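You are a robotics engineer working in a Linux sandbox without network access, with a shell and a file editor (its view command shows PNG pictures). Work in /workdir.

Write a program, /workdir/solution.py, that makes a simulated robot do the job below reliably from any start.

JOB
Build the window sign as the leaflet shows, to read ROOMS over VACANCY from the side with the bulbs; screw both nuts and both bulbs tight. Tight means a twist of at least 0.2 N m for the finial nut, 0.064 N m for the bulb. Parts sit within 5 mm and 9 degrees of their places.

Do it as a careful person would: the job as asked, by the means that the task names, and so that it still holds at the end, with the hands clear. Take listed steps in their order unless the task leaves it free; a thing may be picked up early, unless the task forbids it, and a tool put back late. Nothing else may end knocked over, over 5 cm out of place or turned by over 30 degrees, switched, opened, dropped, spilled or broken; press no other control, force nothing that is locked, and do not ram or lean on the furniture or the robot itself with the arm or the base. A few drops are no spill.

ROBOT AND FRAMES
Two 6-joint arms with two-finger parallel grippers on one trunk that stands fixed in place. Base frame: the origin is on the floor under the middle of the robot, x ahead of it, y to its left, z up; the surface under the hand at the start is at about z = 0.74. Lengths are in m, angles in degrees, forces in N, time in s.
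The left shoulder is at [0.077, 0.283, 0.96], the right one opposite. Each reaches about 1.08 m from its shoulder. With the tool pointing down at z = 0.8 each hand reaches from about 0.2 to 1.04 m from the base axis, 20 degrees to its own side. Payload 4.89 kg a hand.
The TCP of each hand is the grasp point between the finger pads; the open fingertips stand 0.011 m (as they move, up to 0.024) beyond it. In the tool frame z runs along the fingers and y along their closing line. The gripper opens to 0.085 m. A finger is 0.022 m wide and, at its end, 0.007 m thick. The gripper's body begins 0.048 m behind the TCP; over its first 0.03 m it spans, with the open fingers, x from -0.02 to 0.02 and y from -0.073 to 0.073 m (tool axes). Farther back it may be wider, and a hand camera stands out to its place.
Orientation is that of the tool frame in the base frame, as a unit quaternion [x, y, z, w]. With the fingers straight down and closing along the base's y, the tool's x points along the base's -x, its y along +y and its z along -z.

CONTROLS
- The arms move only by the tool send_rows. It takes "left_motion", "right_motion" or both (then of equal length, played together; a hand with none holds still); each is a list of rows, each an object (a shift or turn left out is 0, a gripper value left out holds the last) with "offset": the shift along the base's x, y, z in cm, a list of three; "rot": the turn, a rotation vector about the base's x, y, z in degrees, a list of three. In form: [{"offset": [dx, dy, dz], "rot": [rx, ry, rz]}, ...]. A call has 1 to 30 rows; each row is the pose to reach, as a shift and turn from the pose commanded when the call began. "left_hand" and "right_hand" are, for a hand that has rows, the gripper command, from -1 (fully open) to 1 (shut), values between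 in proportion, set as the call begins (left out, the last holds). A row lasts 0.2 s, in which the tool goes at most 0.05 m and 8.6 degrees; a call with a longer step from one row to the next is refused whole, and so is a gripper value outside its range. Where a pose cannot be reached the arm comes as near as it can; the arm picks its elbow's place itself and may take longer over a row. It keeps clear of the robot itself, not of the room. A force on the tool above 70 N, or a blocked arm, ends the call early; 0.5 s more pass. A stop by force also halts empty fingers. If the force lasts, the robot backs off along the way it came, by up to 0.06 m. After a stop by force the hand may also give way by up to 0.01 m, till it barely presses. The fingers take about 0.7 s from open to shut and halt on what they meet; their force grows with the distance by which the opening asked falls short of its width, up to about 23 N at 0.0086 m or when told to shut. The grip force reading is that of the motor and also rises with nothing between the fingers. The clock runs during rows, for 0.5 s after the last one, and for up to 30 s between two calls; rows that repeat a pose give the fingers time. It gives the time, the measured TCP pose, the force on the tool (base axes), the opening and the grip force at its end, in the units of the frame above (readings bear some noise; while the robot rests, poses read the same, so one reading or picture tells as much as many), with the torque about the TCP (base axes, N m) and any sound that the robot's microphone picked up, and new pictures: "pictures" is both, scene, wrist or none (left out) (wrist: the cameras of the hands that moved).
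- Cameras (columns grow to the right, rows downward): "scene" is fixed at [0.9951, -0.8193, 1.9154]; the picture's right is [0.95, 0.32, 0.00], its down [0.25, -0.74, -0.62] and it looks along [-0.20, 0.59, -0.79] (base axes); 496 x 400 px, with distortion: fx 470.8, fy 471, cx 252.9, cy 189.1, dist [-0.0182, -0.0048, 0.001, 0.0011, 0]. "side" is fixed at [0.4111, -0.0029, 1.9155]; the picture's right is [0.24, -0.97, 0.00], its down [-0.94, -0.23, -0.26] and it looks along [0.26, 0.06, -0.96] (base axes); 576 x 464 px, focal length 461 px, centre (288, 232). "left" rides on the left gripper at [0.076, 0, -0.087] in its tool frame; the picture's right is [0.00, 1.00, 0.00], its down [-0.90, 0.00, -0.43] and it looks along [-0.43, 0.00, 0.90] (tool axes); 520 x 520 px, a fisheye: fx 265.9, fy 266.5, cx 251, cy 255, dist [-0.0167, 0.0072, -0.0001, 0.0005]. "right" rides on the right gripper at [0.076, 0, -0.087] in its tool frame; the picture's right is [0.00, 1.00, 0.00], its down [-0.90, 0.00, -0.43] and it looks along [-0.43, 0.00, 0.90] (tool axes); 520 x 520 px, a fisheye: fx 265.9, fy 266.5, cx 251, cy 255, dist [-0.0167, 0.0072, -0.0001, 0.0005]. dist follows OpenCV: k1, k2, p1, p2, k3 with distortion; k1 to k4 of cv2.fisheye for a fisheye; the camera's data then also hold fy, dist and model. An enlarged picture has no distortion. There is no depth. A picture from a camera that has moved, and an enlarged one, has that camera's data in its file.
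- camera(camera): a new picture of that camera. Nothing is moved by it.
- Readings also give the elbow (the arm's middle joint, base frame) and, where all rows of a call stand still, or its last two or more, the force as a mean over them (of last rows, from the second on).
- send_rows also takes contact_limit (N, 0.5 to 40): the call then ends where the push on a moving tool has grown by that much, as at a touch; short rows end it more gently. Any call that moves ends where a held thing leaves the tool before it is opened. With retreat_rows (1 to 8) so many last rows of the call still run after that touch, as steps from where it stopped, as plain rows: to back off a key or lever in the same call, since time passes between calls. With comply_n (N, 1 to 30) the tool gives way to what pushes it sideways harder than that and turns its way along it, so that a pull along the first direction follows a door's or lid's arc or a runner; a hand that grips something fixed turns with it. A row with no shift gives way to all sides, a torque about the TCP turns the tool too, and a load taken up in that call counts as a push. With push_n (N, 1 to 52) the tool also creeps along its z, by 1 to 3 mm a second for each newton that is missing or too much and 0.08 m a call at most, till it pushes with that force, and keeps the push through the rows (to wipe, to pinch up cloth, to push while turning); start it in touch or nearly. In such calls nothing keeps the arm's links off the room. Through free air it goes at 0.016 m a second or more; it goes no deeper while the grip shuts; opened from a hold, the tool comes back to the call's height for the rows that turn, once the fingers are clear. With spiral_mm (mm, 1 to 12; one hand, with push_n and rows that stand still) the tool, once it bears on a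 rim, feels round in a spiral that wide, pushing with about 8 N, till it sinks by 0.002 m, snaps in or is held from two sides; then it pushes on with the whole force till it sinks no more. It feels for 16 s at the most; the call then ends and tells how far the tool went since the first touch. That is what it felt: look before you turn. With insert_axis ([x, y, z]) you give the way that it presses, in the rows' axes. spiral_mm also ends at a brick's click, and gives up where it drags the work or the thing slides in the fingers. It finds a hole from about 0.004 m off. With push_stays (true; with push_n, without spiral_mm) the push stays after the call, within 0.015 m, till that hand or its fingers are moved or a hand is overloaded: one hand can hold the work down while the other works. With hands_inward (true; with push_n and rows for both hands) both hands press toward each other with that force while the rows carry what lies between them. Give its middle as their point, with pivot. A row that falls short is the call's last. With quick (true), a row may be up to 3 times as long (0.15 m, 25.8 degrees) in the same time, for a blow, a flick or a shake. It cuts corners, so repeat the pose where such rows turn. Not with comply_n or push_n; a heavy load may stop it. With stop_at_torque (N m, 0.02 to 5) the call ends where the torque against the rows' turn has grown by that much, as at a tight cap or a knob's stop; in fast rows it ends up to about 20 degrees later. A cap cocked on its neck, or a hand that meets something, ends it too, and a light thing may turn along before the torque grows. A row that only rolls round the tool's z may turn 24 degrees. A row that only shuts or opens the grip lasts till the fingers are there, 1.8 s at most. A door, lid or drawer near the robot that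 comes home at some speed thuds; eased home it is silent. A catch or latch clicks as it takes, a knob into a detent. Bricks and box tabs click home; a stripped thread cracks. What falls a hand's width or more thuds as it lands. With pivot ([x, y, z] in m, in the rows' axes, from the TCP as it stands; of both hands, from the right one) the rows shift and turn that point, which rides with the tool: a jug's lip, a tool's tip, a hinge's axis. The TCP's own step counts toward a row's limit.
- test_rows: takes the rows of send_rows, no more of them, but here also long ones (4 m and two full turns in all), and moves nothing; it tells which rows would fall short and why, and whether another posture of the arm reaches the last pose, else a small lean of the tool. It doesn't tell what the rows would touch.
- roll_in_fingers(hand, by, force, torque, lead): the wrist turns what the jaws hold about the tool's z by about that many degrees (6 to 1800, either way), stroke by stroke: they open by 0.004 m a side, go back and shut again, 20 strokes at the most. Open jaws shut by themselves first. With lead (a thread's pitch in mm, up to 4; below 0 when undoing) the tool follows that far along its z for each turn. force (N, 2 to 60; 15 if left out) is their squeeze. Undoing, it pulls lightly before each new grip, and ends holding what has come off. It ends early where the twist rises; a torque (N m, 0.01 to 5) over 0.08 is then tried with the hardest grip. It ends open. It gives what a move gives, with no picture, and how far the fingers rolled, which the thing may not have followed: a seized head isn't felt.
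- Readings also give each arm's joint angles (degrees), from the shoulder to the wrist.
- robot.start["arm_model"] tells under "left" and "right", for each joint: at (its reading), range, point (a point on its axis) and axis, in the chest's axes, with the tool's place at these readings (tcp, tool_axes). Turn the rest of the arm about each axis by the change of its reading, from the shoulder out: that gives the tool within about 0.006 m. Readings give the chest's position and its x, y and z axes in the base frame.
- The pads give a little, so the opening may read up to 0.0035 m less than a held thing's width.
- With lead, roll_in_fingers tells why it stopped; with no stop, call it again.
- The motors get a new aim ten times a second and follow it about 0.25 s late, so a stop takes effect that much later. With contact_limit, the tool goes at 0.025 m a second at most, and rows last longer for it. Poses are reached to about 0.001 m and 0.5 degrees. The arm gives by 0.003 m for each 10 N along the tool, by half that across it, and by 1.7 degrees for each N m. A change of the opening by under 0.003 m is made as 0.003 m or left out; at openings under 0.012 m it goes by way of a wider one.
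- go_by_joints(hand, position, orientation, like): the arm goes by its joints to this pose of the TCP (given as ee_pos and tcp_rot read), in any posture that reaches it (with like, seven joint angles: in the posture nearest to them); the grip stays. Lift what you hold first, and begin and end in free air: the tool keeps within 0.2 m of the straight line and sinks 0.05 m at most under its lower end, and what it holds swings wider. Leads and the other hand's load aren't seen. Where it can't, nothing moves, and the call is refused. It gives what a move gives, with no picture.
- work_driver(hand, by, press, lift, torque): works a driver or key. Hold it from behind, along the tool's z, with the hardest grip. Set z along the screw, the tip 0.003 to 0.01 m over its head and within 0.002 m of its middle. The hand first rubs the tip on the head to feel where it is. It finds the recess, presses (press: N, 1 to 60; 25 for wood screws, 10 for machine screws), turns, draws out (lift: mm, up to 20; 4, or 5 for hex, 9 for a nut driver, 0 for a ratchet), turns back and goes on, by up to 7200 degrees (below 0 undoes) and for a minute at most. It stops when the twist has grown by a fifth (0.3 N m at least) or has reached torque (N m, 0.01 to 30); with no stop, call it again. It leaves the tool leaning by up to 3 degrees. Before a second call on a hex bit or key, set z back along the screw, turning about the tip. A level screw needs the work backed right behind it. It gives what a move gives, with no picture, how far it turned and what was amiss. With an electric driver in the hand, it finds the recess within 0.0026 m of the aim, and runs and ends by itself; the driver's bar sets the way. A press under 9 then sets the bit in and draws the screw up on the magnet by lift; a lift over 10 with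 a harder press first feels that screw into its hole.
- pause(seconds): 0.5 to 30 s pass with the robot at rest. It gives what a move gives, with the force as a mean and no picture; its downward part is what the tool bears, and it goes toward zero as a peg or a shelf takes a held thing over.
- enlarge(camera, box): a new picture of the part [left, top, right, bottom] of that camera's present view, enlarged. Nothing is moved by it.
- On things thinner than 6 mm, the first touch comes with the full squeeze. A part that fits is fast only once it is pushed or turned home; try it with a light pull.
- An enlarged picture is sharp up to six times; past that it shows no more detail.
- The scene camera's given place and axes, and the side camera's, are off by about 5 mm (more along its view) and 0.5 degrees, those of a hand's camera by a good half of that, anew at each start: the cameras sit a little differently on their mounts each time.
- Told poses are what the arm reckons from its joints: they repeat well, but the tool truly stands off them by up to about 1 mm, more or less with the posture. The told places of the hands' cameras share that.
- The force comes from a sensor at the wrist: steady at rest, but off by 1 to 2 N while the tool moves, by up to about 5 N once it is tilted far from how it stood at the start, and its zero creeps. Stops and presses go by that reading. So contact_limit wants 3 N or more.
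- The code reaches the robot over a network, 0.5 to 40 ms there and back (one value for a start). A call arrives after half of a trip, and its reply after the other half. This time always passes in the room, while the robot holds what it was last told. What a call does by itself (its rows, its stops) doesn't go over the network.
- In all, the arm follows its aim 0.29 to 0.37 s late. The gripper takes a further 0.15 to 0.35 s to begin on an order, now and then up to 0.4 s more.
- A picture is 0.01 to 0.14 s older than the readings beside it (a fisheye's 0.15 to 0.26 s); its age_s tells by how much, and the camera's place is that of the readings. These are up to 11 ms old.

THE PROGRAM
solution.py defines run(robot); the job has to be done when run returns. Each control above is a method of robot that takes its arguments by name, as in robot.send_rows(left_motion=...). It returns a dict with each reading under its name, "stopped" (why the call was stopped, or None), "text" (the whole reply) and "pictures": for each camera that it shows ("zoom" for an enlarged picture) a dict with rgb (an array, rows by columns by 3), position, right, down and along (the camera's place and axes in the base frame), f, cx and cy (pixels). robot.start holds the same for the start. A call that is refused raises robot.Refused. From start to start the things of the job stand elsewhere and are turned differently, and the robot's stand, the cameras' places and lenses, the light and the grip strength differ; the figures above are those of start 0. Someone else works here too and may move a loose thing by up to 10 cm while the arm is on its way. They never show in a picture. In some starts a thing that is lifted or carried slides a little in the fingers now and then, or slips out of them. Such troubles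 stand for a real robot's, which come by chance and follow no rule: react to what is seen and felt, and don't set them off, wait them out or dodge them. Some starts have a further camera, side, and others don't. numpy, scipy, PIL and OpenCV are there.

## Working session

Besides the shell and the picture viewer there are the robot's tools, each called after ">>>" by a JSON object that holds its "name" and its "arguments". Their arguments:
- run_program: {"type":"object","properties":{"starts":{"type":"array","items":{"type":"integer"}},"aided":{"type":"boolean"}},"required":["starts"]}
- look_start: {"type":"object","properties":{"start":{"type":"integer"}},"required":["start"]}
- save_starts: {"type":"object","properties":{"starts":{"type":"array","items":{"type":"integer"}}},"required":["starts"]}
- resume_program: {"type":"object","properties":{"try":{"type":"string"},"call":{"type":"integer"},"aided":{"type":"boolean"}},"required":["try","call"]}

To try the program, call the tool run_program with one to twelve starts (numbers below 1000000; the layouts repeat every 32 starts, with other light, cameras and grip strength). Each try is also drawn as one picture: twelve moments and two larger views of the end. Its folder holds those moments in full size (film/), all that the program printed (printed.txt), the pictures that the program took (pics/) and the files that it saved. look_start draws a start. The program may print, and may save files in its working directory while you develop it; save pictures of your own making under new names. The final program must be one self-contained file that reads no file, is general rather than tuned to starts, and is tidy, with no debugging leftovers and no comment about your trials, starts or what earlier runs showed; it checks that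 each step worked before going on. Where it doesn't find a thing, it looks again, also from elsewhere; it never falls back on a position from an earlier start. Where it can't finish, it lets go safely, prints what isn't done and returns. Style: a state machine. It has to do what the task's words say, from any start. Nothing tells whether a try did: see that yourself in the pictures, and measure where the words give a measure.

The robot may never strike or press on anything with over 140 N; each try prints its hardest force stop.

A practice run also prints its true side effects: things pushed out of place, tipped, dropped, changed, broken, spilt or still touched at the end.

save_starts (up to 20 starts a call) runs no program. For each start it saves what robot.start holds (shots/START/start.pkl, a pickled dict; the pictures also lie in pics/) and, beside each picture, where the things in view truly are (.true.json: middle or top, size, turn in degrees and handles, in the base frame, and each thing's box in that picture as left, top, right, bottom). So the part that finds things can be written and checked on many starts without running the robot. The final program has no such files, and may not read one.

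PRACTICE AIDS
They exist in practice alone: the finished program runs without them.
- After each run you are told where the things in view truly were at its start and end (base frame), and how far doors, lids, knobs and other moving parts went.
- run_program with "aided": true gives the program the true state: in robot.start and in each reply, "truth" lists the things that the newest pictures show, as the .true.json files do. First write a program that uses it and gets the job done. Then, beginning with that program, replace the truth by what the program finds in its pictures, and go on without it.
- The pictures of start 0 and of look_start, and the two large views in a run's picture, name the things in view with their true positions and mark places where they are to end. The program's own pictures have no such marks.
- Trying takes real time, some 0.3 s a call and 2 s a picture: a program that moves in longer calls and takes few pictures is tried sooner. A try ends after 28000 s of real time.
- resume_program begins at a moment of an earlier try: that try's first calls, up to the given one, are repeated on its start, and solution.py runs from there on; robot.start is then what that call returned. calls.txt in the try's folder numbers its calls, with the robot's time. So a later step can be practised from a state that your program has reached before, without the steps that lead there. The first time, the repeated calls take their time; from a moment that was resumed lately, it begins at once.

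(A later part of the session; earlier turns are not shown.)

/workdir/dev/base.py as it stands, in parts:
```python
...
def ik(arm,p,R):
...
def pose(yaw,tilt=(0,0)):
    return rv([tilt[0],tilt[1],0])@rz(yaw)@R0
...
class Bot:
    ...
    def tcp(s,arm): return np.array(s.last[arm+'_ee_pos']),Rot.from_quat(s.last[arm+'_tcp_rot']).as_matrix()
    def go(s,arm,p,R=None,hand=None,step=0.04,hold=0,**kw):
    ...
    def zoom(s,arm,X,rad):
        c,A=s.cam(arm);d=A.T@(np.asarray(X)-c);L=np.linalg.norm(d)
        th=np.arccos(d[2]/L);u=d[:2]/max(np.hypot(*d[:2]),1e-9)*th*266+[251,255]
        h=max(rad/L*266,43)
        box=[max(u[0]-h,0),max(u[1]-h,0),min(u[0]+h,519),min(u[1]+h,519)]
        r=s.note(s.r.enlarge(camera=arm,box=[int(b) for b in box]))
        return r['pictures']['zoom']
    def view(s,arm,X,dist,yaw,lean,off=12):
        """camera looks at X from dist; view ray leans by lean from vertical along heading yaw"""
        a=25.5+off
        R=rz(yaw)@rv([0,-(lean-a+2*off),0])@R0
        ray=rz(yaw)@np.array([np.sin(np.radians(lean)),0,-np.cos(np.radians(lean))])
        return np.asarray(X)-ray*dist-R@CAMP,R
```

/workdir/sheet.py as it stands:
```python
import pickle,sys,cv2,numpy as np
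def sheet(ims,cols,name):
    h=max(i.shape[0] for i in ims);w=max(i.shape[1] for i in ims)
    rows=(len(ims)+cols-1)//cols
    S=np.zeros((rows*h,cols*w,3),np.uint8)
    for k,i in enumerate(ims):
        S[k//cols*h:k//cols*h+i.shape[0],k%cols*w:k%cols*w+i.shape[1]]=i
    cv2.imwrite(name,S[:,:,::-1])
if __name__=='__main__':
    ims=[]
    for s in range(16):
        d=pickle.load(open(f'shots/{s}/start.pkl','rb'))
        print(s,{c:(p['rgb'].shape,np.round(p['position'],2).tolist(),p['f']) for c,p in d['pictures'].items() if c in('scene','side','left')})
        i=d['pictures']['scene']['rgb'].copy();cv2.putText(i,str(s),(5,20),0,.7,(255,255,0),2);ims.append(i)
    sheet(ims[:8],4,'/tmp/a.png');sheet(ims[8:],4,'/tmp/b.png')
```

```bash
cd /workdir; cat > dev/e4.py <<'E'
def run(robot):
    b=Bot(robot)
    def shot(arm,X,rad,dist,yaw,lean,name):
        p,R=b.view(arm,X,dist,yaw,lean)
        q=ik(arm,p,R)
        if q is None or abs(q[6])>172 or p[2]<0.84: print('unreachable',name); return
        p0,_=b.tcp(arm)
        if np.linalg.norm(p-p0)>0.02:
            b.go(arm,[p0[0],p0[1],max(p0[2],0.93)])
            b.go(arm,[p[0],p[1],max(p[2],0.93)],R)
        r=b.go(arm,p,R,hold=3)
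        out.append((name,arm,b.zoom(arm,X,rad)))
    out=[]
    A='right'
    b.go('left',[0.45,0.55,1.1],pose(0))
    for yaw in (-135,-90,-45,0,45,90,135):
        shot(A,[0.765,-0.16,0.79],0.07,0.25,yaw,30,'foot')
    for yaw in (0,45,90):
        shot(A,[0.765,0.18,0.79],0.07,0.28,yaw,40,'foot')
        shot(A,[0.78,0.0,0.77],0.09,0.25,yaw,30,'foot')
    for yaw,lean in ((-90,20),(0,45),(0,5),(90,45)):
        shot(A,[0.648,-0.243,0.752],0.035,0.22,yaw,lean,'bulb')
        shot(A,[0.545,-0.2,0.75],0.06,0.22,yaw,lean,'rail')
        shot(A,[0.52,0.13,0.75],0.06,0.25,yaw,lean,'rail')
        shot(A,[0.533,-0.043,0.75],0.11,0.25,yaw,lean,'rail')
        shot(A,[0.64,-0.395,0.75],0.07,0.25,yaw,lean,'holder')
    for yaw,lean in ((0,55),(45,50),(90,50),(20,20)):
        shot(A,[0.873,-0.076,0.754],0.025,0.3,yaw,lean,'nut')
        shot(A,[0.676,0.075,0.773],0.045,0.28,yaw,lean,'pillar')
    for yaw,lean in ((19,55),(-50,45),(19,15),(109,40),(70,50)):
        shot(A,[0.846,-0.365,0.776],0.115,0.3,yaw,lean,'board')
    b.go(A,[0.6,-0.1,1.05],pose(0))
    for y in (-0.2,0.1):
        shot(A,[1.05,-0.05,0.85],0.3,0.6,-y*100,60,'leaflet')
    shot(A,[1.2,-0.2,1.2],0.4,0.7,0,95,'shelf')
    shot(A,[1.2,-0.2,1.2],0.4,0.7,25,95,'shelf')
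    b.go(A,[0.5,-0.5,1.1],pose(0))
    A='left'
    for yaw in (-90,-45,0,45,90,135):
        shot(A,[0.765,0.18,0.79],0.07,0.25,yaw,30,'foot')
    for yaw,lean in ((47,55),(0,45),(100,45),(47,10)):
        shot(A,[0.547,0.409,0.772],0.045,0.24,yaw,lean,'tileC')
        shot(A,[0.78,0.356,0.76],0.12,0.3,yaw,lean,'rack')
    shot(A,[0.889,0.152,0.772],0.045,0.25,-90,50,'tileV')
    shot(A,[0.652,0.193,0.772],0.045,0.25,-88,50,'tileA')
    shot(A,[0.694,0.534,0.772],0.045,0.25,202,50,'tileN')
    shot(A,[0.893,0.348,0.772],0.045,0.25,128,40,'tileY')
    shot(A,[0.78,0.38,0.78],0.045,0.25,0,50,'tileO')
    pickle.dump(out,open('views.pkl','wb'))
E
cat dev/base.py dev/e4.py > solution.py
```

```text
(no output)
```

>>> {"name": "run_program", "arguments": {"starts": [0]}}

```text
start 0: the program ran to its end; ended at 351 s after 274 calls; force stops 0; side effects: none; picture: runs/007_start0/film.png
truly, at the start (base frame, m): sign foot middle [0.77, 0.009, 0.803], turned -91.0 degrees; letter v tile middle [0.889, 0.152, 0.772], turned -180.0 degrees; letter a tile middle [0.652, 0.193, 0.772], turned -178.0 degrees; letter c tile middle [0.547, 0.409, 0.772], turned -43.0 degrees; letter a tile middle [0.898, 0.071, 0.772], turned 47.0 degrees; letter n tile middle [0.694, 0.534, 0.772], turned 112.0 degrees; letter c tile middle [0.691, 0.332, 0.772], turned 15.0 degrees; letter y tile middle [0.893, 0.348, 0.772], turned 38.0 degrees; top rail middle [0.531, -0.043, 0.75], turned -86.0 degrees; rooms board middle [0.846, -0.365, 0.786], turned -71.0 degrees; pillar middle [0.892, 0.019, 0.773], turned -93.0 degrees; pillar middle [0.676, 0.075, 0.773], turned -4.0 degrees; finial nut middle [0.873, -0.076, 0.754], turned 146.0 degrees; bulb middle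 [0.637, -0.055, 0.752], turned 144.0 degrees; finial nut middle [0.929, -0.144, 0.754], turned 90.0 degrees; bulb middle [0.648, -0.243, 0.752], turned -174.0 degrees
truly, at the end (base frame, m): sign foot middle [0.77, 0.009, 0.803], turned -91.0 degrees; letter v tile middle [0.889, 0.152, 0.772], turned -180.0 degrees; letter a tile middle [0.652, 0.193, 0.772], turned -178.0 degrees; letter c tile middle [0.547, 0.409, 0.772], turned -43.0 degrees; letter a tile middle [0.898, 0.071, 0.772], turned 47.0 degrees; letter n tile middle [0.694, 0.534, 0.772], turned 112.0 degrees; letter c tile middle [0.691, 0.332, 0.772], turned 15.0 degrees; letter y tile middle [0.893, 0.348, 0.772], turned 38.0 degrees; top rail middle [0.531, -0.043, 0.75], turned -86.0 degrees; rooms board middle [0.846, -0.365, 0.786], turned -71.0 degrees; pillar middle [0.892, 0.019, 0.773], turned -93.0 degrees; pillar middle [0.676, 0.075, 0.773], turned -4.0 degrees; finial nut middle [0.873, -0.076, 0.754], turned 146.0 degrees; bulb middle [0.637, -0.055, 0.752], turned 144.0 degrees; finial nut middle [0.929, -0.144, 0.754], turned 90.0 degrees; bulb middle [0.648, -0.243, 0.752], turned -174.0 degrees
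unreachable tileN
unreachable tileY
```

```bash
mkdir -p /workdir/src; cd /workdir; cat > src/a_geometry.py <<'E'
"""Build the ROOMS / VACANCY window sign in the order of its leaflet.

Lengths are in millimetres and angles in degrees; poses are 4 x 4 matrices in the base frame.
Every thing is located by fitting a model of its edges to pictures of the hand cameras.
"""
import itertools

import cv2
import numpy as np
from scipy import ndimage
from scipy.spatial.transform import Rotation

TABLE = 740.0
X, Y, Z = np.eye(3)


# ---------------------------------------------------------------- geometry

def turn(vector):
    return Rotation.from_rotvec(np.asarray(vector, float), degrees=True).as_matrix()


def turn_of(matrix):
    return Rotation.from_matrix(matrix[:3, :3]).as_rotvec(degrees=True)


def frame(at=(0, 0, 0), rot=None):
    pose = np.eye(4)
    pose[:3, 3] = at
    if rot is not None:
        pose[:3, :3] = rot
    return pose


def shifted(pose, by):
    return frame(pose[:3, 3] + by, pose[:3, :3])


def inverse(pose):
    return frame(-pose[:3, :3].T @ pose[:3, 3], pose[:3, :3].T)


def carry(pose, points):
    return np.asarray(points, float) @ pose[:3, :3].T + pose[:3, 3]


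def length(vectors):
    return np.linalg.norm(vectors, axis=-1)


def unit(vectors):
    return vectors / np.maximum(length(vectors), 1e-9)[..., None]


def dot(a, b):
    return np.einsum('...i,...i->...', a, b)


def angle(a, b):
    return np.degrees(np.arccos(np.clip(dot(unit(a), unit(b)), -1, 1)))


def heading(vector):
    return np.degrees(np.arctan2(vector[1], vector[0]))


def swing(a, b):
    """The rotation vector of the shortest turn that takes direction a to direction b."""
    return unit(np.cross(a, b)) * angle(a, b)


def grid(*axes):
    return np.stack(np.meshgrid(*axes, indexing='ij'), -1).reshape(-1, len(axes)).astype(float)


class Solids:
    """Boxes and cylinders, one a row: middle (3), half sizes (3), round (1), axes (9)."""

    def __init__(self, rows):
        self.rows = np.asarray(rows, float).reshape(-1, 16)
        self.middle, self.half = self.rows[:, :3], self.rows[:, 3:6]
        self.round, self.axes = self.rows[:, 6] > 0, self.rows[:, 7:].reshape(-1, 3, 3)

    @staticmethod
    def row(low, high, is_round=False):
        low, high = np.minimum(low, high), np.maximum(low, high)
        return np.r_[(low + high) / 2, (high - low) / 2, is_round, np.eye(3).ravel()]

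    @staticmethod
    def join(many):
        return Solids(np.vstack([np.zeros((0, 16))] + [one.rows for one in many]))

    def moved(self, pose):
        axes = (pose[:3, :3] @ self.axes).reshape(-1, 9)
        return Solids(np.c_[carry(pose, self.middle), self.half, self.round, axes])

    def grown(self, by):
        return Solids(np.c_[self.middle, np.maximum(self.half + by, 0.01), self.rows[:, 6:]])

    def local(self, points):
        return (points[None] - self.middle[:, None]) @ self.axes

    def gaps(self, points):
        """Signed distances, solids by points."""
        local = self.local(points)
        over = np.abs(local) - self.half[:, None]
        over[self.round, :, 0] = length(local[self.round, :, :2]) - self.half[self.round, :1]
        over[self.round, :, 1] = -1e6
        return length(np.maximum(over, 0)) + np.minimum(over.max(-1), 0)

    def near(self, point, within):
        return Solids(self.rows[self.gaps(np.asarray(point, float)[None])[:, 0] < within])

    def distance(self, points):
        return self.gaps(points).min(0) if len(self.rows) else np.full(len(points), 1e6)

    def hide(self, points, eye):
        """Which points have a solid between them and the eye."""
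        if not len(self.rows) or not len(points):
            return np.zeros(len(points), bool)
        start = self.local(eye[None])
        way = self.local(points) - start + 1e-9
        one, two = (-self.half[:, None] - start) / way, (self.half[:, None] - start) / way
        enter, leave = np.minimum(one, two), np.maximum(one, two)
        flat_start, flat_way = start[self.round, :, :2], way[self.round, :, :2]
        a, b = dot(flat_way, flat_way), (flat_start * flat_way).sum(-1)
        square = b * b - a * (dot(flat_start, flat_start) - self.half[self.round, :1] ** 2)
        root = np.sign(square) * np.sqrt(np.abs(square))
        enter[self.round, :, 0], leave[self.round, :, 0] = (-b - root) / a, (-b + root) / a
        enter, leave = enter.max(-1), leave.min(-1)
        return ((enter < leave) & (enter < 1) & (leave > 0)).any(0)


E
cat > src/b_shapes.py <<'E'
# ---------------------------------------------------------------- models of the things

class Shape:
    """A rigid model: solids, edges, turned surfaces and coloured spots of its skin."""

    def __init__(self, colour):
        self.colour = colour
        self.blocks, self.lines, self.turned, self.spots = [], [], [], []

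    def line(self, points, one, two, radius=0.0, weight=1.0):
        """An edge through the points, between faces with these normals, rounded by the radius."""
        along = unit(np.gradient(points, axis=0))
        columns = [points, along, one + 0 * points, two + 0 * points, np.tile([radius, weight], (len(points), 1))]
        self.lines.append(np.hstack(columns))

    def straight(self, start, end, one, two=None, radius=0.0, weight=1.0):
        start, end = np.asarray(start, float), np.asarray(end, float)
        count = max(int(length(end - start)), 4)
        share = (np.arange(count)[:, None] + 1) / (count + 1)
        self.line(start + share * (end - start), one, one if two is None else two, radius, weight)

    def box(self, low, high, radius=0.0, weight=1.0, paint=True):
        low, high = np.array(low, float), np.array(high, float)
        self.blocks.append(Solids.row(low, high))
        middle, half = (low + high) / 2, (high - low) / 2 - radius
        for axis in range(3):
            along, first, second = np.roll(np.eye(3), -axis, 0)
            for one, two in itertools.product((first, -first), (second, -second)):
                centre = middle + (one + two) * half
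                if weight:
                    self.straight(centre - along * half, centre + along * half, one, two, radius, weight)
            steps = [np.linspace(-1, 1, 2 * int(size / 8) + 3)[1::2] for size in 2 * half]
            for side in (-1, 1):
                steps[axis] = [side]
                self.paint(middle + grid(*steps) * (half + radius), along * side, self.colour if paint else None)

    def paint(self, points, normals, colour):
        self.spots.append((points, normals + 0 * points, colour))

    def opening(self, x, y, z, weight=1.0):
        """The rim of a rectangular hollow in a top face."""
        corners = [(x[0], y[0], z), (x[1], y[0], z), (x[1], y[1], z), (x[0], y[1], z)]
        for start, end in zip(corners, corners[1:] + corners[:1]):
            self.straight(start, end, Z, weight=weight)

    @staticmethod
    def spokes(radius, spacing=1.0):
        turns = np.linspace(0, 2 * np.pi, max(int(2 * np.pi * radius / spacing), 6), endpoint=False)
        return np.c_[np.cos(turns), np.sin(turns), 0 * turns]

    def hole(self, centre, radius, normal=Z, weight=2.0):
        self.line(np.array(centre, float) + radius * self.spokes(radius, 0.5), normal, normal, weight=weight)

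    def lathe(self, profile, at=(0, 0), rims=(), colour=None, weight=1.0):
        """A turned body from its (radius, height) profile, bottom up; rims lists its sharp corners."""
        profile, foot = np.array(profile, float), np.r_[at, 0.0]
        steps = np.diff(profile, axis=0)
        normals = np.vstack([(0, -1), unit(np.c_[steps[:, 1], -steps[:, 0]]), (0, 1)])
        for (radius, height), step, normal in zip(profile, steps, normals[1:]):
            if step[1] > 0:
                count = max(int(length(step) / 0.7), 2)
                along = (radius, height) + (np.arange(count)[:, None] + 0.5) / count * step
                self.turned.append(np.c_[along, np.tile(np.r_[normal, unit(step), at, weight], (count, 1))])
                slices = int(abs(step[0]) / 2) + 1
                for k in range(slices):
                    (r0, z0), (r1, z1) = (radius, height) + np.array([[k], [k + 1]]) / slices * step
                    inner = min(r0, r1)
                    self.blocks.append(Solids.row(foot + (-inner, -inner, z0), foot + (inner, inner, z1), True))
            count = int(length(step) / 5) + 1
            for r, z in (radius, height) + (np.arange(count)[:, None] + 0.5) / count * step:
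                out = self.spokes(r, 5)
                self.paint(foot + r * out + z * Z, normal[0] * out + normal[1] * Z, colour or self.colour)
        for index in rims:
            (radius, height), below, above = profile[index], normals[index], normals[index + 1]
            out = self.spokes(radius, 0.7)
            self.line(foot + radius * out + height * Z, below[0] * out + below[1] * Z,
                      above[0] * out + above[1] * Z, weight=weight)

    def finish(self):
        self.solids = Solids(self.blocks)
        self.edges = np.vstack(self.lines)
        self.sides = np.vstack([np.zeros((0, 9))] + self.turned)
        self.skin = np.vstack([points for points, _, _ in self.spots])
        self.skin_normals = np.vstack([normals for _, normals, _ in self.spots])
        self.skin_colours = np.concatenate([[str(colour)] * len(points) for points, _, colour in self.spots])
        self.hull = np.vstack([self.edges[::4, :3], self.skin])
        low, high = self.hull.min(0), self.hull.max(0)
        self.middle, self.radius = (low + high) / 2, length(high - low) / 2
        return self

    def outline(self, eye):
        """The edges as seen from the eye: points, directions, weights and outward normals on the silhouette."""
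        points, along, one, two = (self.edges[:, k:k + 3] for k in (0, 3, 6, 9))
        radius, weight = self.edges[:, 12], self.edges[:, 13]
        sight = unit(eye - points)
        shows_one, shows_two = dot(one, sight) > 0.03, dot(two, sight) > 0.03
        limb = shows_one != shows_two
        across = unit(np.cross(along, sight))
        across *= np.sign(dot(across, one + two))[:, None]
        points = points + radius[:, None] * np.where(limb[:, None], across, unit(one + two))
        weight = weight * np.where(limb | (dot(one, two) > 0.999), 1.0, 0.3)
        seen = shows_one | shows_two
        parts = [(points[seen], along[seen], weight[seen], (across * limb[:, None])[seen])]
        r, z, nr, nz, tr, tz, cx, cy, weight = self.sides.T
        cosine = (r - nz * (eye[2] - z) / nr) / np.maximum(np.hypot(eye[0] - cx, eye[1] - cy), 1e-6)
        seen = np.abs(cosine) < 0.97
        for side in (-1, 1):
            bearing = np.arctan2(eye[1] - cy, eye[0] - cx) + side * np.arccos(np.clip(cosine, -1, 1))
            c, s = np.cos(bearing), np.sin(bearing)
            parts.append((np.c_[cx + r * c, cy + r * s, z][seen], np.c_[tr * c, tr * s, tz][seen], weight[seen],
                          np.c_[nr * c, nr * s, nz][seen]))
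        points, along, weight, outward = (np.concatenate(column) for column in zip(*parts))
        free = ~self.solids.grown(-0.5).hide(points + 0.3 * outward, eye)
        return points[free], along[free], weight[free], outward[free]


FOOT_TOP, POCKET_TOP, SOCKET_TOP, POST_TOP = 22.0, 32.0, 36.0, 126.0
END, POST_Y, SOCKET_Y, POCKET_PITCH = 182.0, 20.0, -33.0, 46.0
TILE_HEIGHT, PILLAR_HEIGHT, RAIL_HEIGHT = 64.0, 66.0, 20.0


def foot_shape():
    shape = Shape('dark')
    shape.box((-205, -55, 0), (205, 55, FOOT_TOP), radius=2.5, weight=0.4)
    shape.box((-164, POST_Y - 12, FOOT_TOP - 5), (164, POST_Y + 12, POCKET_TOP), weight=0.3)
    for x in POCKET_PITCH * np.arange(-3, 4):
        shape.opening((x - 21, x + 21), (POST_Y - 6.8, POST_Y + 6.8), POCKET_TOP, 0.5)
    for x in (-END, END):
        shape.lathe([(11.5, FOOT_TOP), (11.5, SOCKET_TOP)], (x, SOCKET_Y), (1,), 'brass')
        shape.hole((x, SOCKET_Y, SOCKET_TOP), 6.8)
        shape.lathe([(4, FOOT_TOP), (4, POST_TOP - 1.5), (2.7, POST_TOP)], (x, POST_Y), (1, 2), 'brass')
    return shape.finish()


def tile_shape():
    shape = Shape('cream')
    shape.box((-20, -6, 0), (20, 6, TILE_HEIGHT), radius=1.0)
    return shape.finish()


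def bulb_shape():
    shape = Shape('orange')
    shape.lathe([(5.7, 0), (5.7, 15)], rims=(0,), colour='steel', weight=0.5)
    shape.lathe([(6, 15), (12.5, 22), (12.5, 39.5), (10.5, 46), (4, 50)], rims=(1, 2, 3, 4))
    return shape.finish()


def nut_shape():
    shape = Shape('brass')
    shape.lathe([(13, 0), (13, 13), (12, 14), (9.5, 14), (7.5, 20), (2, 29)], rims=(0, 1, 5))
    return shape.finish()


def pillar_shape():
    shape = Shape('brown')
    shape.lathe([(10, 0), (10, PILLAR_HEIGHT)], rims=(0, 1))
    shape.hole((0, 0, PILLAR_HEIGHT), 4.6)
    shape.hole((0, 0, 0), 4.6, -Z)
    return shape.finish()


def rail_shape():
    shape = Shape('brown')
    shape.box((-200, -16, 0), (200, 16, RAIL_HEIGHT))
    shape.opening((-91, 91), (-4.5, 4.5), RAIL_HEIGHT)
    for x in (-END, END):
        shape.hole((x, 0, RAIL_HEIGHT), 5)
    return shape.finish()


def board_shape():
    shape = Shape('green')
    arc = np.linspace(90, -90, 13)
    corners = [np.array([x, 0, z]) for x, z in [(-90, 0), (90, 0)] + list(zip(arc, 77 - 19 * (arc / 90) ** 2))]
    for start, end in zip(corners, corners[1:] + corners[:1]):
        for face in (-Y, Y):
            shape.straight(start + 3 * face, end + 3 * face, face, unit(np.cross(Y, start - end)))
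    for x, height in ((90, 58), (60, 68), (30, 75)):
        shape.box((-x, -3, 0), (x, 3, height), weight=0)
    return shape.finish()


def block_shape(size, pockets=(), holes=()):
    """A wooden holder."""
    shape = Shape('wood')
    shape.box((-size[0] / 2, -size[1] / 2, 0), (size[0] / 2, size[1] / 2, size[2]))
    for x, half_long, half_wide in pockets:
        shape.opening((x - half_long, x + half_long), (-half_wide, half_wide), size[2], 0.5)
    for x in holes:
        shape.hole((x, 0, size[2]), 7.2, weight=0.5)
    return shape.finish()


SHAPES = {'foot': foot_shape(), 'tile': tile_shape(), 'bulb': bulb_shape(), 'nut': nut_shape(),
          'pillar': pillar_shape(), 'rail': rail_shape(), 'board': board_shape(),
          'rack': block_shape((206, 50, 18), [(x, 22, 7.5) for x in (-75, -25, 25, 75)]),
          'stand': block_shape((200, 50, 18), [(0, 91, 5)]),
          'holder': block_shape((110, 40, 15), holes=(-30, 30))}


def tip_reach(width):
    """How far the fingertips stand beyond the TCP at this opening."""
    return np.sqrt(57.1 ** 2 - (width / 2 - 5.4) ** 2) - 32.4


def hand_solids(width):
    """Fingers, links, body, camera and wrist in the tool frame; the first two are the pads."""
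    tip, gap = tip_reach(width), width / 2
    sided = [((-11, gap, tip - 37.5), (11, gap + 7, tip)),
             ((-8, gap + 7, tip - 40), (8, gap + 14.5, tip - 6.5)),
             ((-16, gap + 0.5, tip - 56), (16, gap + 30, tip - 37.5)),
             ((-19.5, min(gap, 10), -96), (19.5, 66 + width / 12, tip - 56 - (85 - width) / 6)),
             ((-19.5, gap + 0.5, -70), (19.5, gap + 42 - width / 7, tip - 50))]
    rows = [Solids.row(np.multiply(low, (1, side, 1)), np.multiply(high, (1, side, 1)))
            for low, high in sided for side in (-1, 1)]
    rows += [Solids.row((-19, -41, -105), (19, 41, -48)), Solids.row((-55, -14, -121), (-30, 14, -82)),
             Solids.row((-41, -41, -312), (41, 41, -100), True), Solids.row((35, -15, -124), (98, 15, -81))]
    return Solids(rows)


E
cat > src/c_fit.py <<'E'
# ---------------------------------------------------------------- pictures and edge fitting

CAMERA_LEAN = 25.5
CAMERA = frame((76.5, 0, -87), turn(-CAMERA_LEAN * Y) @ turn(90 * Z))


class View:
    """An enlarged picture of a hand camera, which is a pinhole picture."""

    def __init__(self, picture, mount, width):
        self.rgb = np.asarray(picture['rgb'], np.float32)
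        self.focal, self.centre = picture['f'], np.array([picture['cx'], picture['cy']]) - 0.5
        axes = Rotation.from_matrix(np.c_[picture['right'], picture['down'], picture['along']]).as_matrix()
        self.tool = frame(np.array(picture['position']) * 1000, axes) @ inverse(CAMERA)
        self.hand = Solids(hand_solids(width).rows[:-1]).moved(self.tool).grown(1.0)
        self.place(mount)
        red, green, blue = self.rgb.transpose(2, 0, 1)
        self.tones = cv2.GaussianBlur(np.dstack([self.rgb.mean(2), 1.5 * (red - green), 1.5 * (blue - green)]),
                                      (0, 0), 0.7)
        self.size = np.array(self.rgb.shape[1::-1])

    def place(self, mount):
        self.pose = self.tool @ mount
        self.eye = self.pose[:3, 3]

    def depth(self, points):
        return (points - self.eye) @ self.pose[:3, 2]

    def project(self, points):
        local = (points - self.eye) @ self.pose[:3, :3]
        return local[..., :2] / np.maximum(local[..., 2:], 1.0) * self.focal + self.centre

    def inside(self, pixels, margin=3):
        return ((pixels >= margin) & (pixels < self.size - 1 - margin)).all(-1)

    def sees(self, points, others=None, margin=3):
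        seen = self.inside(self.project(points), margin)
        cover = self.hand if others is None else Solids.join([self.hand, others])
        seen[seen] = ~cover.hide(points[seen], self.eye)
        return seen

    def scale(self, point):
        """Pixels to a millimetre at this point."""
        return self.focal / max(self.depth(point), 20.0)

    @staticmethod
    def sample(image, pixels):
        flat = np.clip(pixels, -1, 4000).astype(np.float32).reshape(-1, 2)
        padded = np.pad(flat, ((0, 256 - len(flat) % 256), (0, 0))).reshape(-1, 256, 2)
        values = cv2.remap(image, padded, None, cv2.INTER_LINEAR, borderMode=cv2.BORDER_REPLICATE)
        return values.reshape((-1,) + image.shape[2:])[:len(flat)].reshape(pixels.shape[:-1] + image.shape[2:])

    def find_edges(self, pixels, normals, reach):
        """The offset along each normal of the best step in tone, and that step's contrast."""
        steps = np.arange(-int(reach) - 2, int(reach) + 3, 1.0)
        sideways = np.array([-1.5, 0, 1.5])[:, None, None, None] * (normals[:, ::-1] * (1, -1))[:, None]
        profile = self.sample(self.tones, pixels[:, None] + steps[:, None] * normals[:, None] + sideways).mean(0)
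        slope = length(profile[:, 2:] - profile[:, :-2]) / (profile[..., 0].mean(1, keepdims=True) + 25)
        before, here, after = slope[:, :-2], slope[:, 1:-1], slope[:, 2:]
        merit = np.sqrt(here) * np.exp(-0.7 * (steps[2:-2] / reach) ** 2) * (here >= before) * (here >= after)
        pick = np.arange(len(pixels)), merit.argmax(1)
        bend = np.minimum(before[pick] - 2 * here[pick] + after[pick], -1e-6)
        offset = steps[2:-2][pick[1]] + np.clip(0.5 * (before[pick] - after[pick]) / bend, -0.5, 0.5)
        return offset, here[pick] * (merit[pick] > 0)


class Trace:
    """Where the edges of a model lie in one picture, against where its pose puts them."""

    def __init__(self, shape, pose, view, others, reach):
        points, along, weight, outward = shape.outline(carry(inverse(pose), view.eye))
        scale = view.scale(carry(pose, shape.middle))
        points, along = carry(pose, points), along @ pose[:3, :3].T
        keep = np.flatnonzero(view.inside(view.project(points)))
        keep = keep[::max(int(2.5 / scale), len(keep) // 500 + 1)]
        keep = keep[view.sees(points[keep], others)]
        self.view, self.points, self.weight = view, points[keep], weight[keep]
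        self.limb = length(outward[keep]) > 0
        self.pixels = view.project(self.points)
        self.normals = unit(view.project(self.points + 0.1 * along[keep]) - self.pixels)[:, ::-1] * (1, -1)
        self.reach = max(reach * scale, 2.5)
        self.offset, contrast = view.find_edges(self.pixels, self.normals, self.reach)
        self.found = np.clip((contrast - 0.012) / 0.03, 0, 1)
        self.pull = np.stack([dot(view.project(self.points + 0.1 * axis) - self.pixels, self.normals) / 0.1
                              for axis in (X, Y, Z)], -1)
        self.slack = max(1.2, 0.3 * scale)

    def motion(self, about):
        """Pixels along each normal for a shift (mm) and a turn (degrees) of the model about a point."""
        return np.c_[self.pull, np.radians(np.cross(self.points - about, self.pull))]

    def trust(self, misfit):
        return self.weight * self.found / (1 + (misfit / (0.25 * self.reach)) ** 2) ** 2 / (4 * self.slack ** 2)

    def agreement(self):
        """The weight of the edges that lie where they should, and of all."""
        weight = self.weight * np.where(self.limb, 1.0, 0.5)
        return np.array([(weight * self.found * (np.abs(self.offset) < self.slack)).sum(), weight.sum()])


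def solve_step(rows, traces, stiffness, drift):
    """One robust least-squares step against the traces, with springs toward the first guess."""
    step = np.zeros(len(drift))
    for round_ in range(4):
        matrix, target = stiffness.copy(), -stiffness @ drift
        for motion, trace in zip(rows, traces):
            trust = trace.trust((trace.offset - motion @ step) * (1 if round_ else 0.4))
            matrix += motion.T @ (trust[:, None] * motion)
            target += motion.T @ (trust * trace.offset)
        step = np.linalg.solve(matrix, target)
    return step


def nudged(pose, step, about):
    return frame(about + step[:3]) @ frame(rot=turn(step[3:])) @ frame(-about) @ pose


RESTING = (30, 30, 0.2, 0.02, 0.02, 30)
FREE = (10, 10, 10, 10, 10, 10)


def fit(shape, guess, views, others=None, give=RESTING, reaches=(3, 2, 1.2, 0.7, 0.5), axes=np.eye(3)):
    """The pose whose edges match the views best, and the share of edges that match.

    give is how far the pose is expected to be off the guess, as shifts along and turns about the axes.
    """
    basis = np.kron(np.eye(2), axes)
    stiffness = basis @ np.diag(np.array(give, float) ** -2) @ basis.T
    pose = guess
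    for reach in reaches:
        middle = carry(pose, shape.middle)
        traces = [Trace(shape, pose, view, others, reach) for view in views]
        drift = np.r_[middle - carry(guess, shape.middle), turn_of(pose @ inverse(guess))]
        pose = nudged(pose, solve_step([trace.motion(middle) for trace in traces], traces, stiffness, drift), middle)
    return pose, match(shape, pose, views, others)


def match(shape, pose, views, others=None):
    good, total = sum((Trace(shape, pose, view, others, 0.5).agreement() for view in views), np.zeros(2))
    return good / (total + 3)


def fit_mount(foot, mount, views, others):
    """The camera's true place on its hand and the foot's pose, from views of the foot from all round."""
    shape = SHAPES['foot']
    stiffness = np.diag(np.array([30, 30, 0.05, 0.01, 0.01, 10, 4, 4, 4, 0.5, 0.5, 0.5]) ** -2.0)
    for reach in (6, 5, 4, 3, 2, 1.5, 1, 0.7, 0.5, 0.5):
        traces = [Trace(shape, foot, view, others, reach) for view in views]
        rows = [np.c_[trace.motion(foot[:3, 3]), -trace.motion(view.eye) @ np.kron(np.eye(2), view.tool[:3, :3])]
                for trace, view in zip(traces, views)]
        drift = np.r_[np.zeros(6), mount[:3, 3] - CAMERA[:3, 3], turn_of(mount @ inverse(CAMERA))]
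        step = solve_step(rows, traces, stiffness, drift)
        foot, mount = nudged(foot, step[:6], foot[:3, 3]), nudged(mount, step[6:], mount[:3, 3])
        for view in views:
            view.place(mount)
    return foot, mount, match(shape, foot, views, others)


E
cat > dv.py <<'E'
import glob,pickle,sys,time
exec(''.join(open(f).read() for f in sorted(glob.glob('/workdir/src/*.py'))))
from sheet import sheet
np.set_printoptions(precision=2,suppress=True,linewidth=170)
def overlay(view,items,others=None,up=1):
    im=cv2.resize(view.rgb.astype(np.uint8),None,fx=up,fy=up,interpolation=cv2.INTER_CUBIC)
    for shape,pose in items:
        t=Trace(shape,pose,view,others,0.5)
        for p,o,f in zip(t.pixels,t.offset,t.found):
            q=np.round((p+.5)*up-.5).astype(int);im[q[1],q[0]]=(0,255,0) if abs(o)<t.slack and f>.3 else (255,0,255)
            if up>1: im[q[1]+1,q[0]]=im[q[1],q[0]+1]=im[q[1],q[0]]
    return im
def rest(x,y,yaw,z=0): return frame((x,y,TABLE+z),turn(yaw*Z))
E
cat > dev/m3.py <<'E'
exec(open('dv.py').read())
V=pickle.load(open('runs/007_start0/views.pkl','rb'))
print(CAMERA)
M={}
for arm in ('right','left'):
    vs=[View(p,CAMERA,85) for n,a,p in V if n=='foot' and a==arm]
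    t=time.time();foot,m,q=fit_mount(rest(770,9,-91),CAMERA,vs,None)
    print(arm,foot[:3,3],turn_of(foot),m[:3,3]-CAMERA[:3,3],turn_of(m@inverse(CAMERA)),q,time.time()-t)
    M[arm]=m,foot
    if arm=='right': sheet([overlay(v,[(SHAPES['foot'],foot)],up=2) for v in vs[1:12:2]],3,'/tmp/a.png')
pickle.dump(M,open('/tmp/M.pkl','wb'))
E
python3 dev/m3.py
```

```text
[[  0.    -0.9   -0.43  76.5 ]
 [  1.     0.     0.     0.  ]
 [  0.    -0.43   0.9  -87.  ]
 [  0.     0.     0.     1.  ]]
right [770.66   7.99 740.02] [  0.01  -0.02 -91.39] [6.05 0.64 2.03] [-0.03 -0.16  0.12] 0.7219132027898367 1.565051555633545
left [771.73   8.34 740.  ] [  0.01   0.   -91.45] [ 4.01 -1.28  0.84] [-0.02 -0.08  0.04] 0.777108900621374 0.6568605899810791
```

View /tmp/a.png

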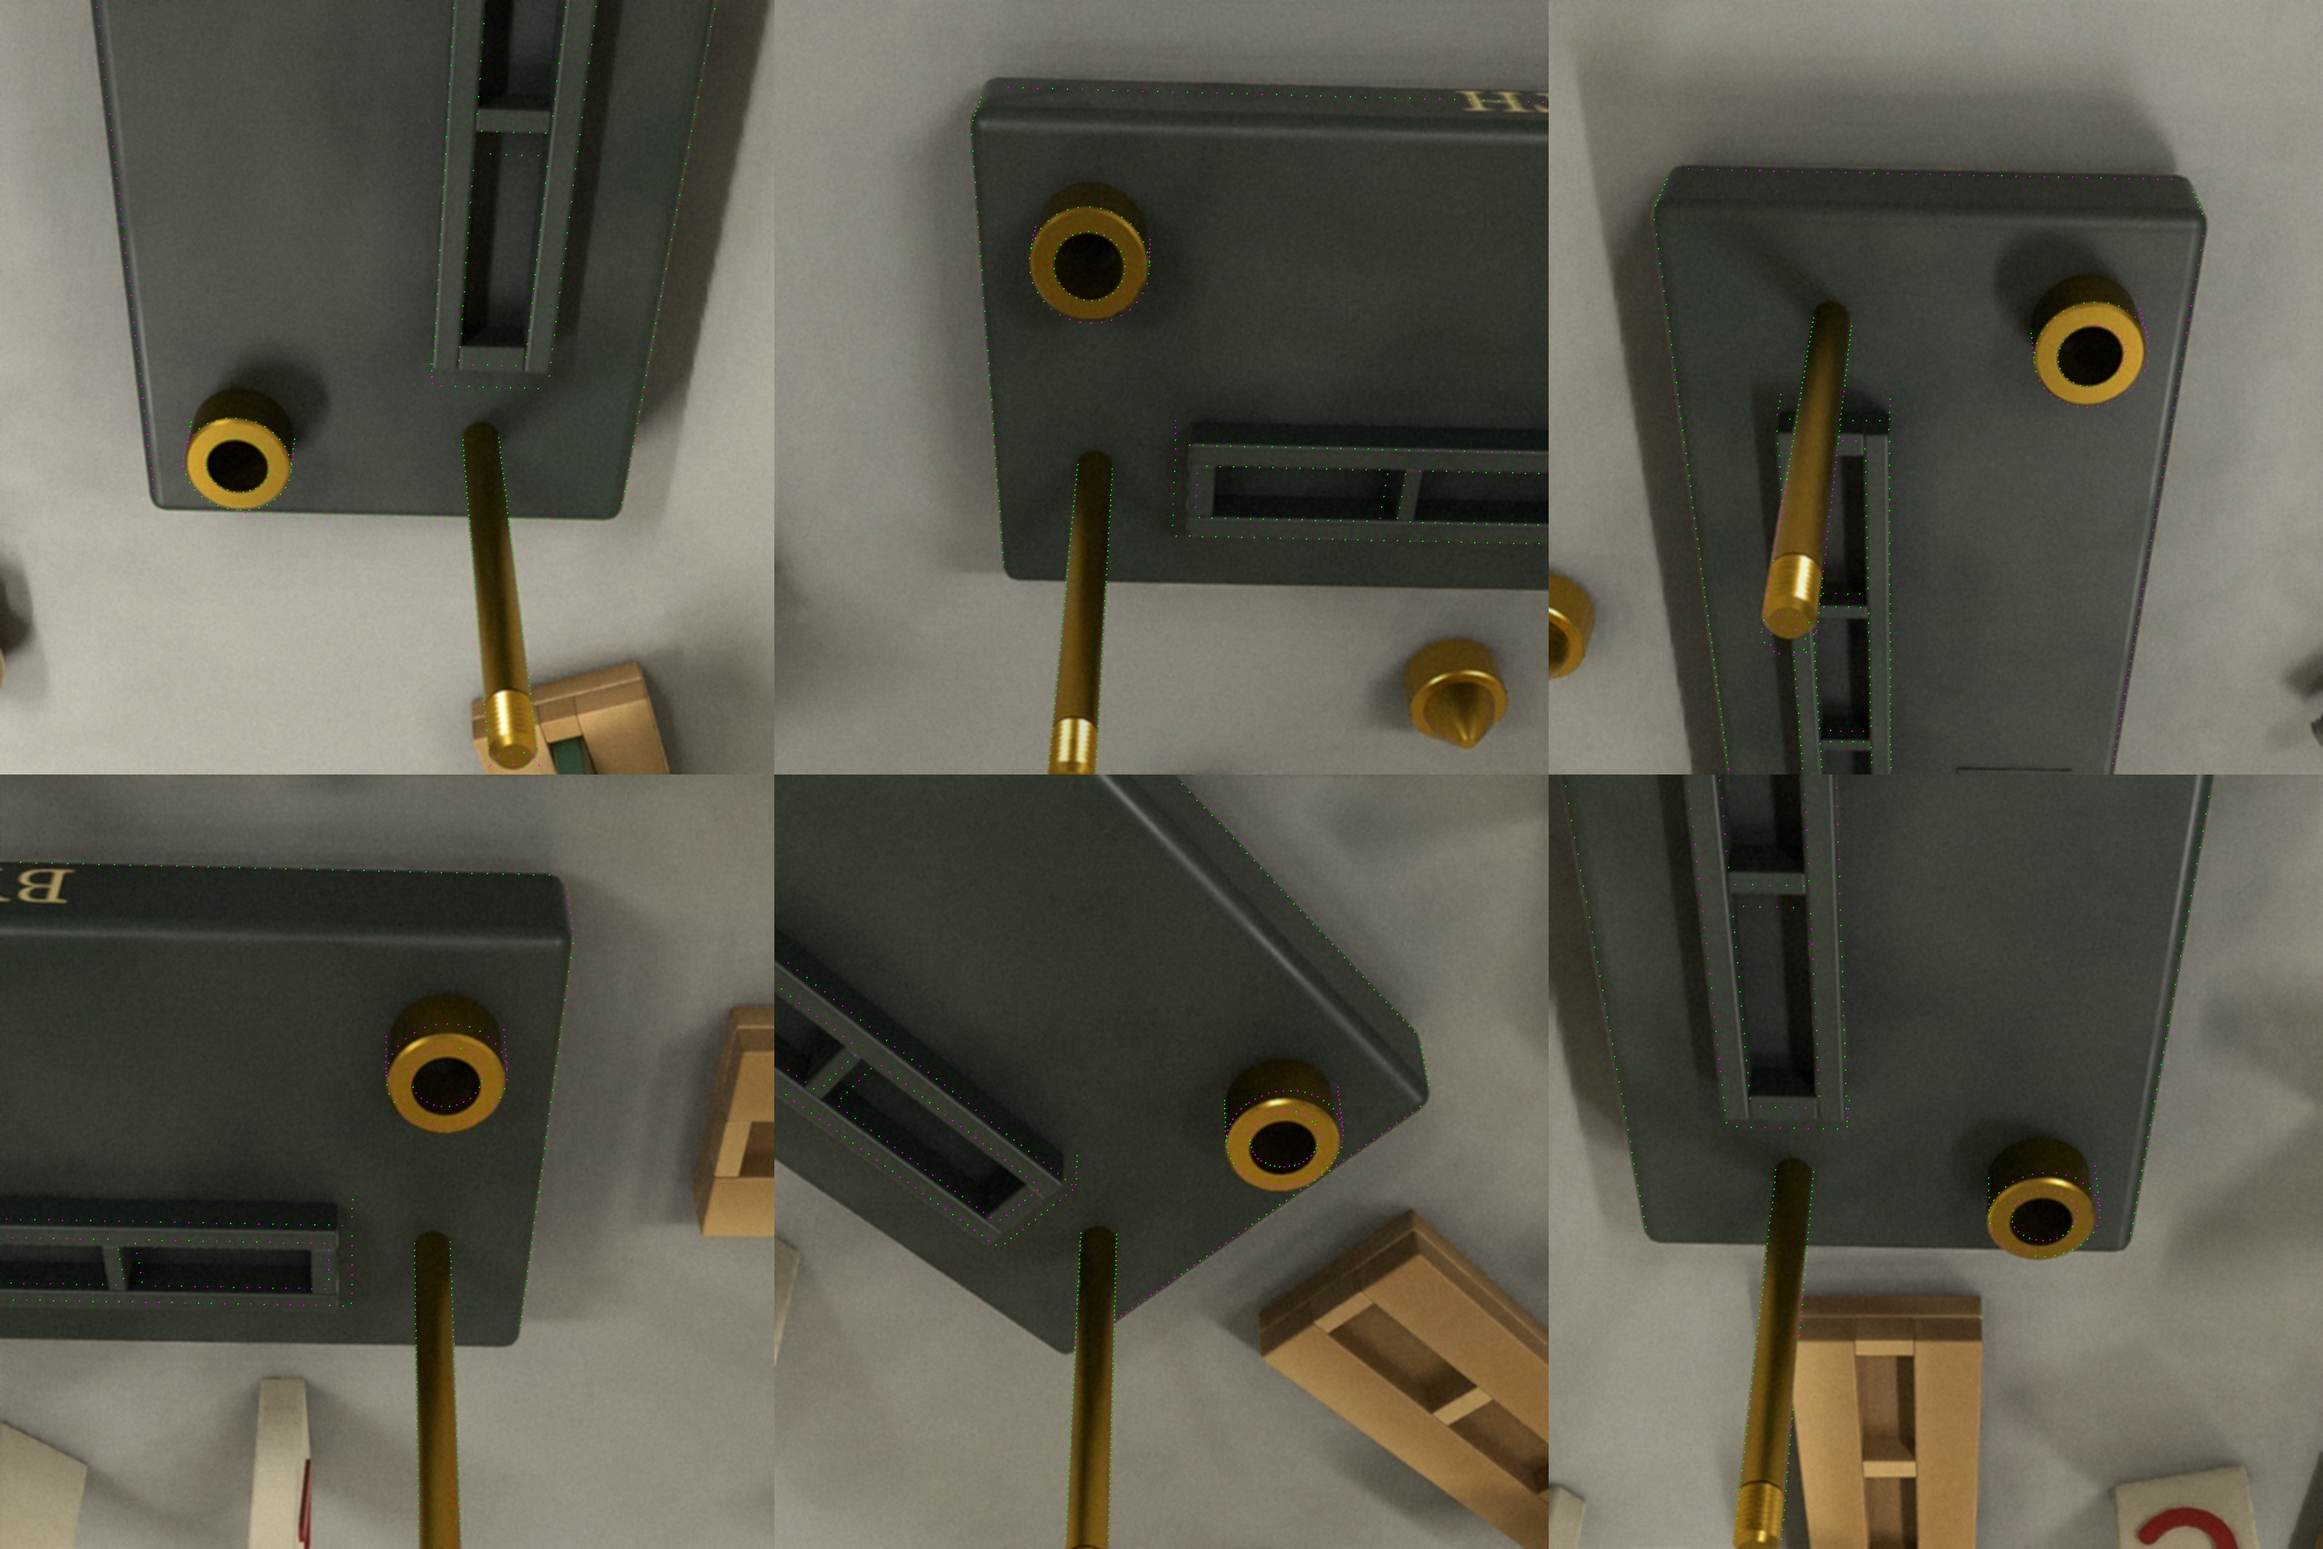

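```bash
cd /workdir; cat > dev/dims.py <<'E'
exec(open('dv.py').read())
def dimfit(make,par,sets,mounts,freemount=False,reaches=(4,3,2,1.5,1,.7,.5,.5),give=(30,30,.05,.01,.01,30),prior=3):
    """sets: list of [pose, [(arm,view)...]]"""
    names=list(par);p=np.array([par[n] for n in names],float)+0.00123;p0=p.copy();arms=list(mounts)
    n=len(p);N=n+6*len(sets)+6*len(arms)
    for reach in reaches:
        S=make(**dict(zip(names,p)));Ss=[make(**dict(zip(names,p+1e-5*np.eye(n)[i]))) for i in range(n)]
        rows=[];trs=[]
        for si,(pose,vs) in enumerate(sets):
            for arm,v in vs:
                v.place(mounts[arm]);t=Trace(S,pose,v,None,reach);J=np.zeros((len(t.points),N))
                e=carry(inverse(pose),v.eye);P0=carry(pose,S.outline(e)[0])
                if not len(J): continue
                from scipy.spatial import cKDTree
                idx=cKDTree(P0).query(t.points)[1]
                for i in range(n):
                    P1=Ss[i].outline(e)[0]
                    if len(P1)==len(P0): J[:,i]=dot(t.pull,(carry(pose,P1)-P0)[idx])/1e-5
                J[:,n+6*si:n+6*si+6]=t.motion(carry(pose,S.middle))
                k=n+6*len(sets)+6*arms.index(arm)
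                J[:,k:k+6]=-t.motion(v.eye)@np.kron(np.eye(2),v.tool[:3,:3])
                rows.append(J);trs.append(t)
        sig=np.r_[[prior]*n,list(give)*len(sets),([4,4,4,.5,.5,.5] if freemount else [1e-4]*6)*len(arms)]
        st=solve_step(rows,trs,np.diag(sig**-2.),np.r_[p-p0,np.zeros(N-n)])
        p+=st[:n]
        for si,s in enumerate(sets): s[0]=nudged(s[0],st[n+6*si:n+6*si+6],carry(s[0],S.middle))
        for ai,a in enumerate(arms):
            k=n+6*len(sets)+6*ai;mounts[a]=nudged(mounts[a],st[k:k+6],mounts[a][:3,3])
    print({k:round(float(v),2) for k,v in zip(names,p)})
    for s in sets: print('  pose',s[0][:3,3],turn_of(s[0]))
    print('  agree',[round(float(np.divide(*t.agreement())),2) for t in trs])
    if freemount:
        for a,m in mounts.items(): print(a,m[:3,3]-CAMERA[:3,3],turn_of(m@inverse(CAMERA)))
    return make(**dict(zip(names,p)))
V=pickle.load(open('runs/007_start0/views.pkl','rb'))
def vs(name,arm=None): return [(a,View(p,CAMERA,85)) for n,a,p in V if n==name and arm in(None,a)]
E
cat > dev/m4.py <<'E'
exec(open('dev/dims.py').read())
def foot(L,W,H,rad,rl,rw,pt,py,pitch,pl,pw,sx,sy,sr,st,hr,px,qy,pr,ptop,ch,tr):
    s=Shape('dark')
    s.box((-L,-W,0),(L,W,H),radius=rad,weight=.4)
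    s.box((-rl,py-rw,15),(rl,py+rw,pt),weight=.3)
    for x in pitch*np.arange(-3,4): s.opening((x-pl,x+pl),(py-pw,py+pw),pt,.5)
    for k in(-1,1):
        s.lathe([(sr,H),(sr,st-.6),(sr-.6,st)],(k*sx,sy),(1,),'brass');s.hole((k*sx,sy,st),hr)
        s.lathe([(pr,H),(pr,ptop-ch),(tr,ptop)],(k*px,qy),(1,2),'brass')
    return s.finish()
M={'right':CAMERA.copy(),'left':CAMERA.copy()}
sets=[[rest(770,9,-91),vs('foot','right')],[rest(770,9,-91),vs('foot','left')]]
par=dict(L=205,W=55,H=22,rad=2.5,rl=160.5,rw=12,pt=32,py=20,pitch=45,pl=20.5,pw=6.6,sx=182,sy=-33,sr=11.2,st=36,hr=6.6,px=182,qy=20,pr=4,ptop=126,ch=1.2,tr=2.8)
S=dimfit(foot,par,sets,M,True,reaches=(6,5,4,3,2,2,1.5,1,1,.7,.5,.5))
pickle.dump(M,open('/tmp/M.pkl','wb'))
sheet([overlay(v,[(S,sets[0][0])],up=2)[::1] for a,v in sets[0][1][3:12:8]],2,'/tmp/a.png')
E
python3 dev/m4.py
```

```text
{'L': 203.59, 'W': 53.18, 'H': 22.48, 'rad': 4.49, 'rl': 158.09, 'rw': 9.31, 'pt': 33.22, 'py': 19.93, 'pitch': 45.02, 'pl': 22.51, 'pw': 9.31, 'sx': 181.86, 'sy': -32.09, 'sr': 9.83, 'st': 38.51, 'hr': 8.84, 'px': 181.63, 'qy': 19.35, 'pr': 3.78, 'ptop': 125.52, 'ch': 1.54, 'tr': 2.88}
  pose [770.59   8.22 740.1 ] [  0.05   0.04 -91.44]
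  pose [772.78   8.29 740.  ] [  0.02  -0.   -90.86]
  agree [0.78, 0.75, 0.79, 0.7, 0.64, 0.56, 0.76, 0.53, 0.74, 0.78, 0.3, 0.8, 0.36, 0.65, 0.74, 0.54, 0.78, 0.73, 0.78]
right [0.42 1.1  5.23] [0.02 0.2  0.36]
left [-0.9  -2.54  5.19] [-0.18 -0.02 -0.59]
```

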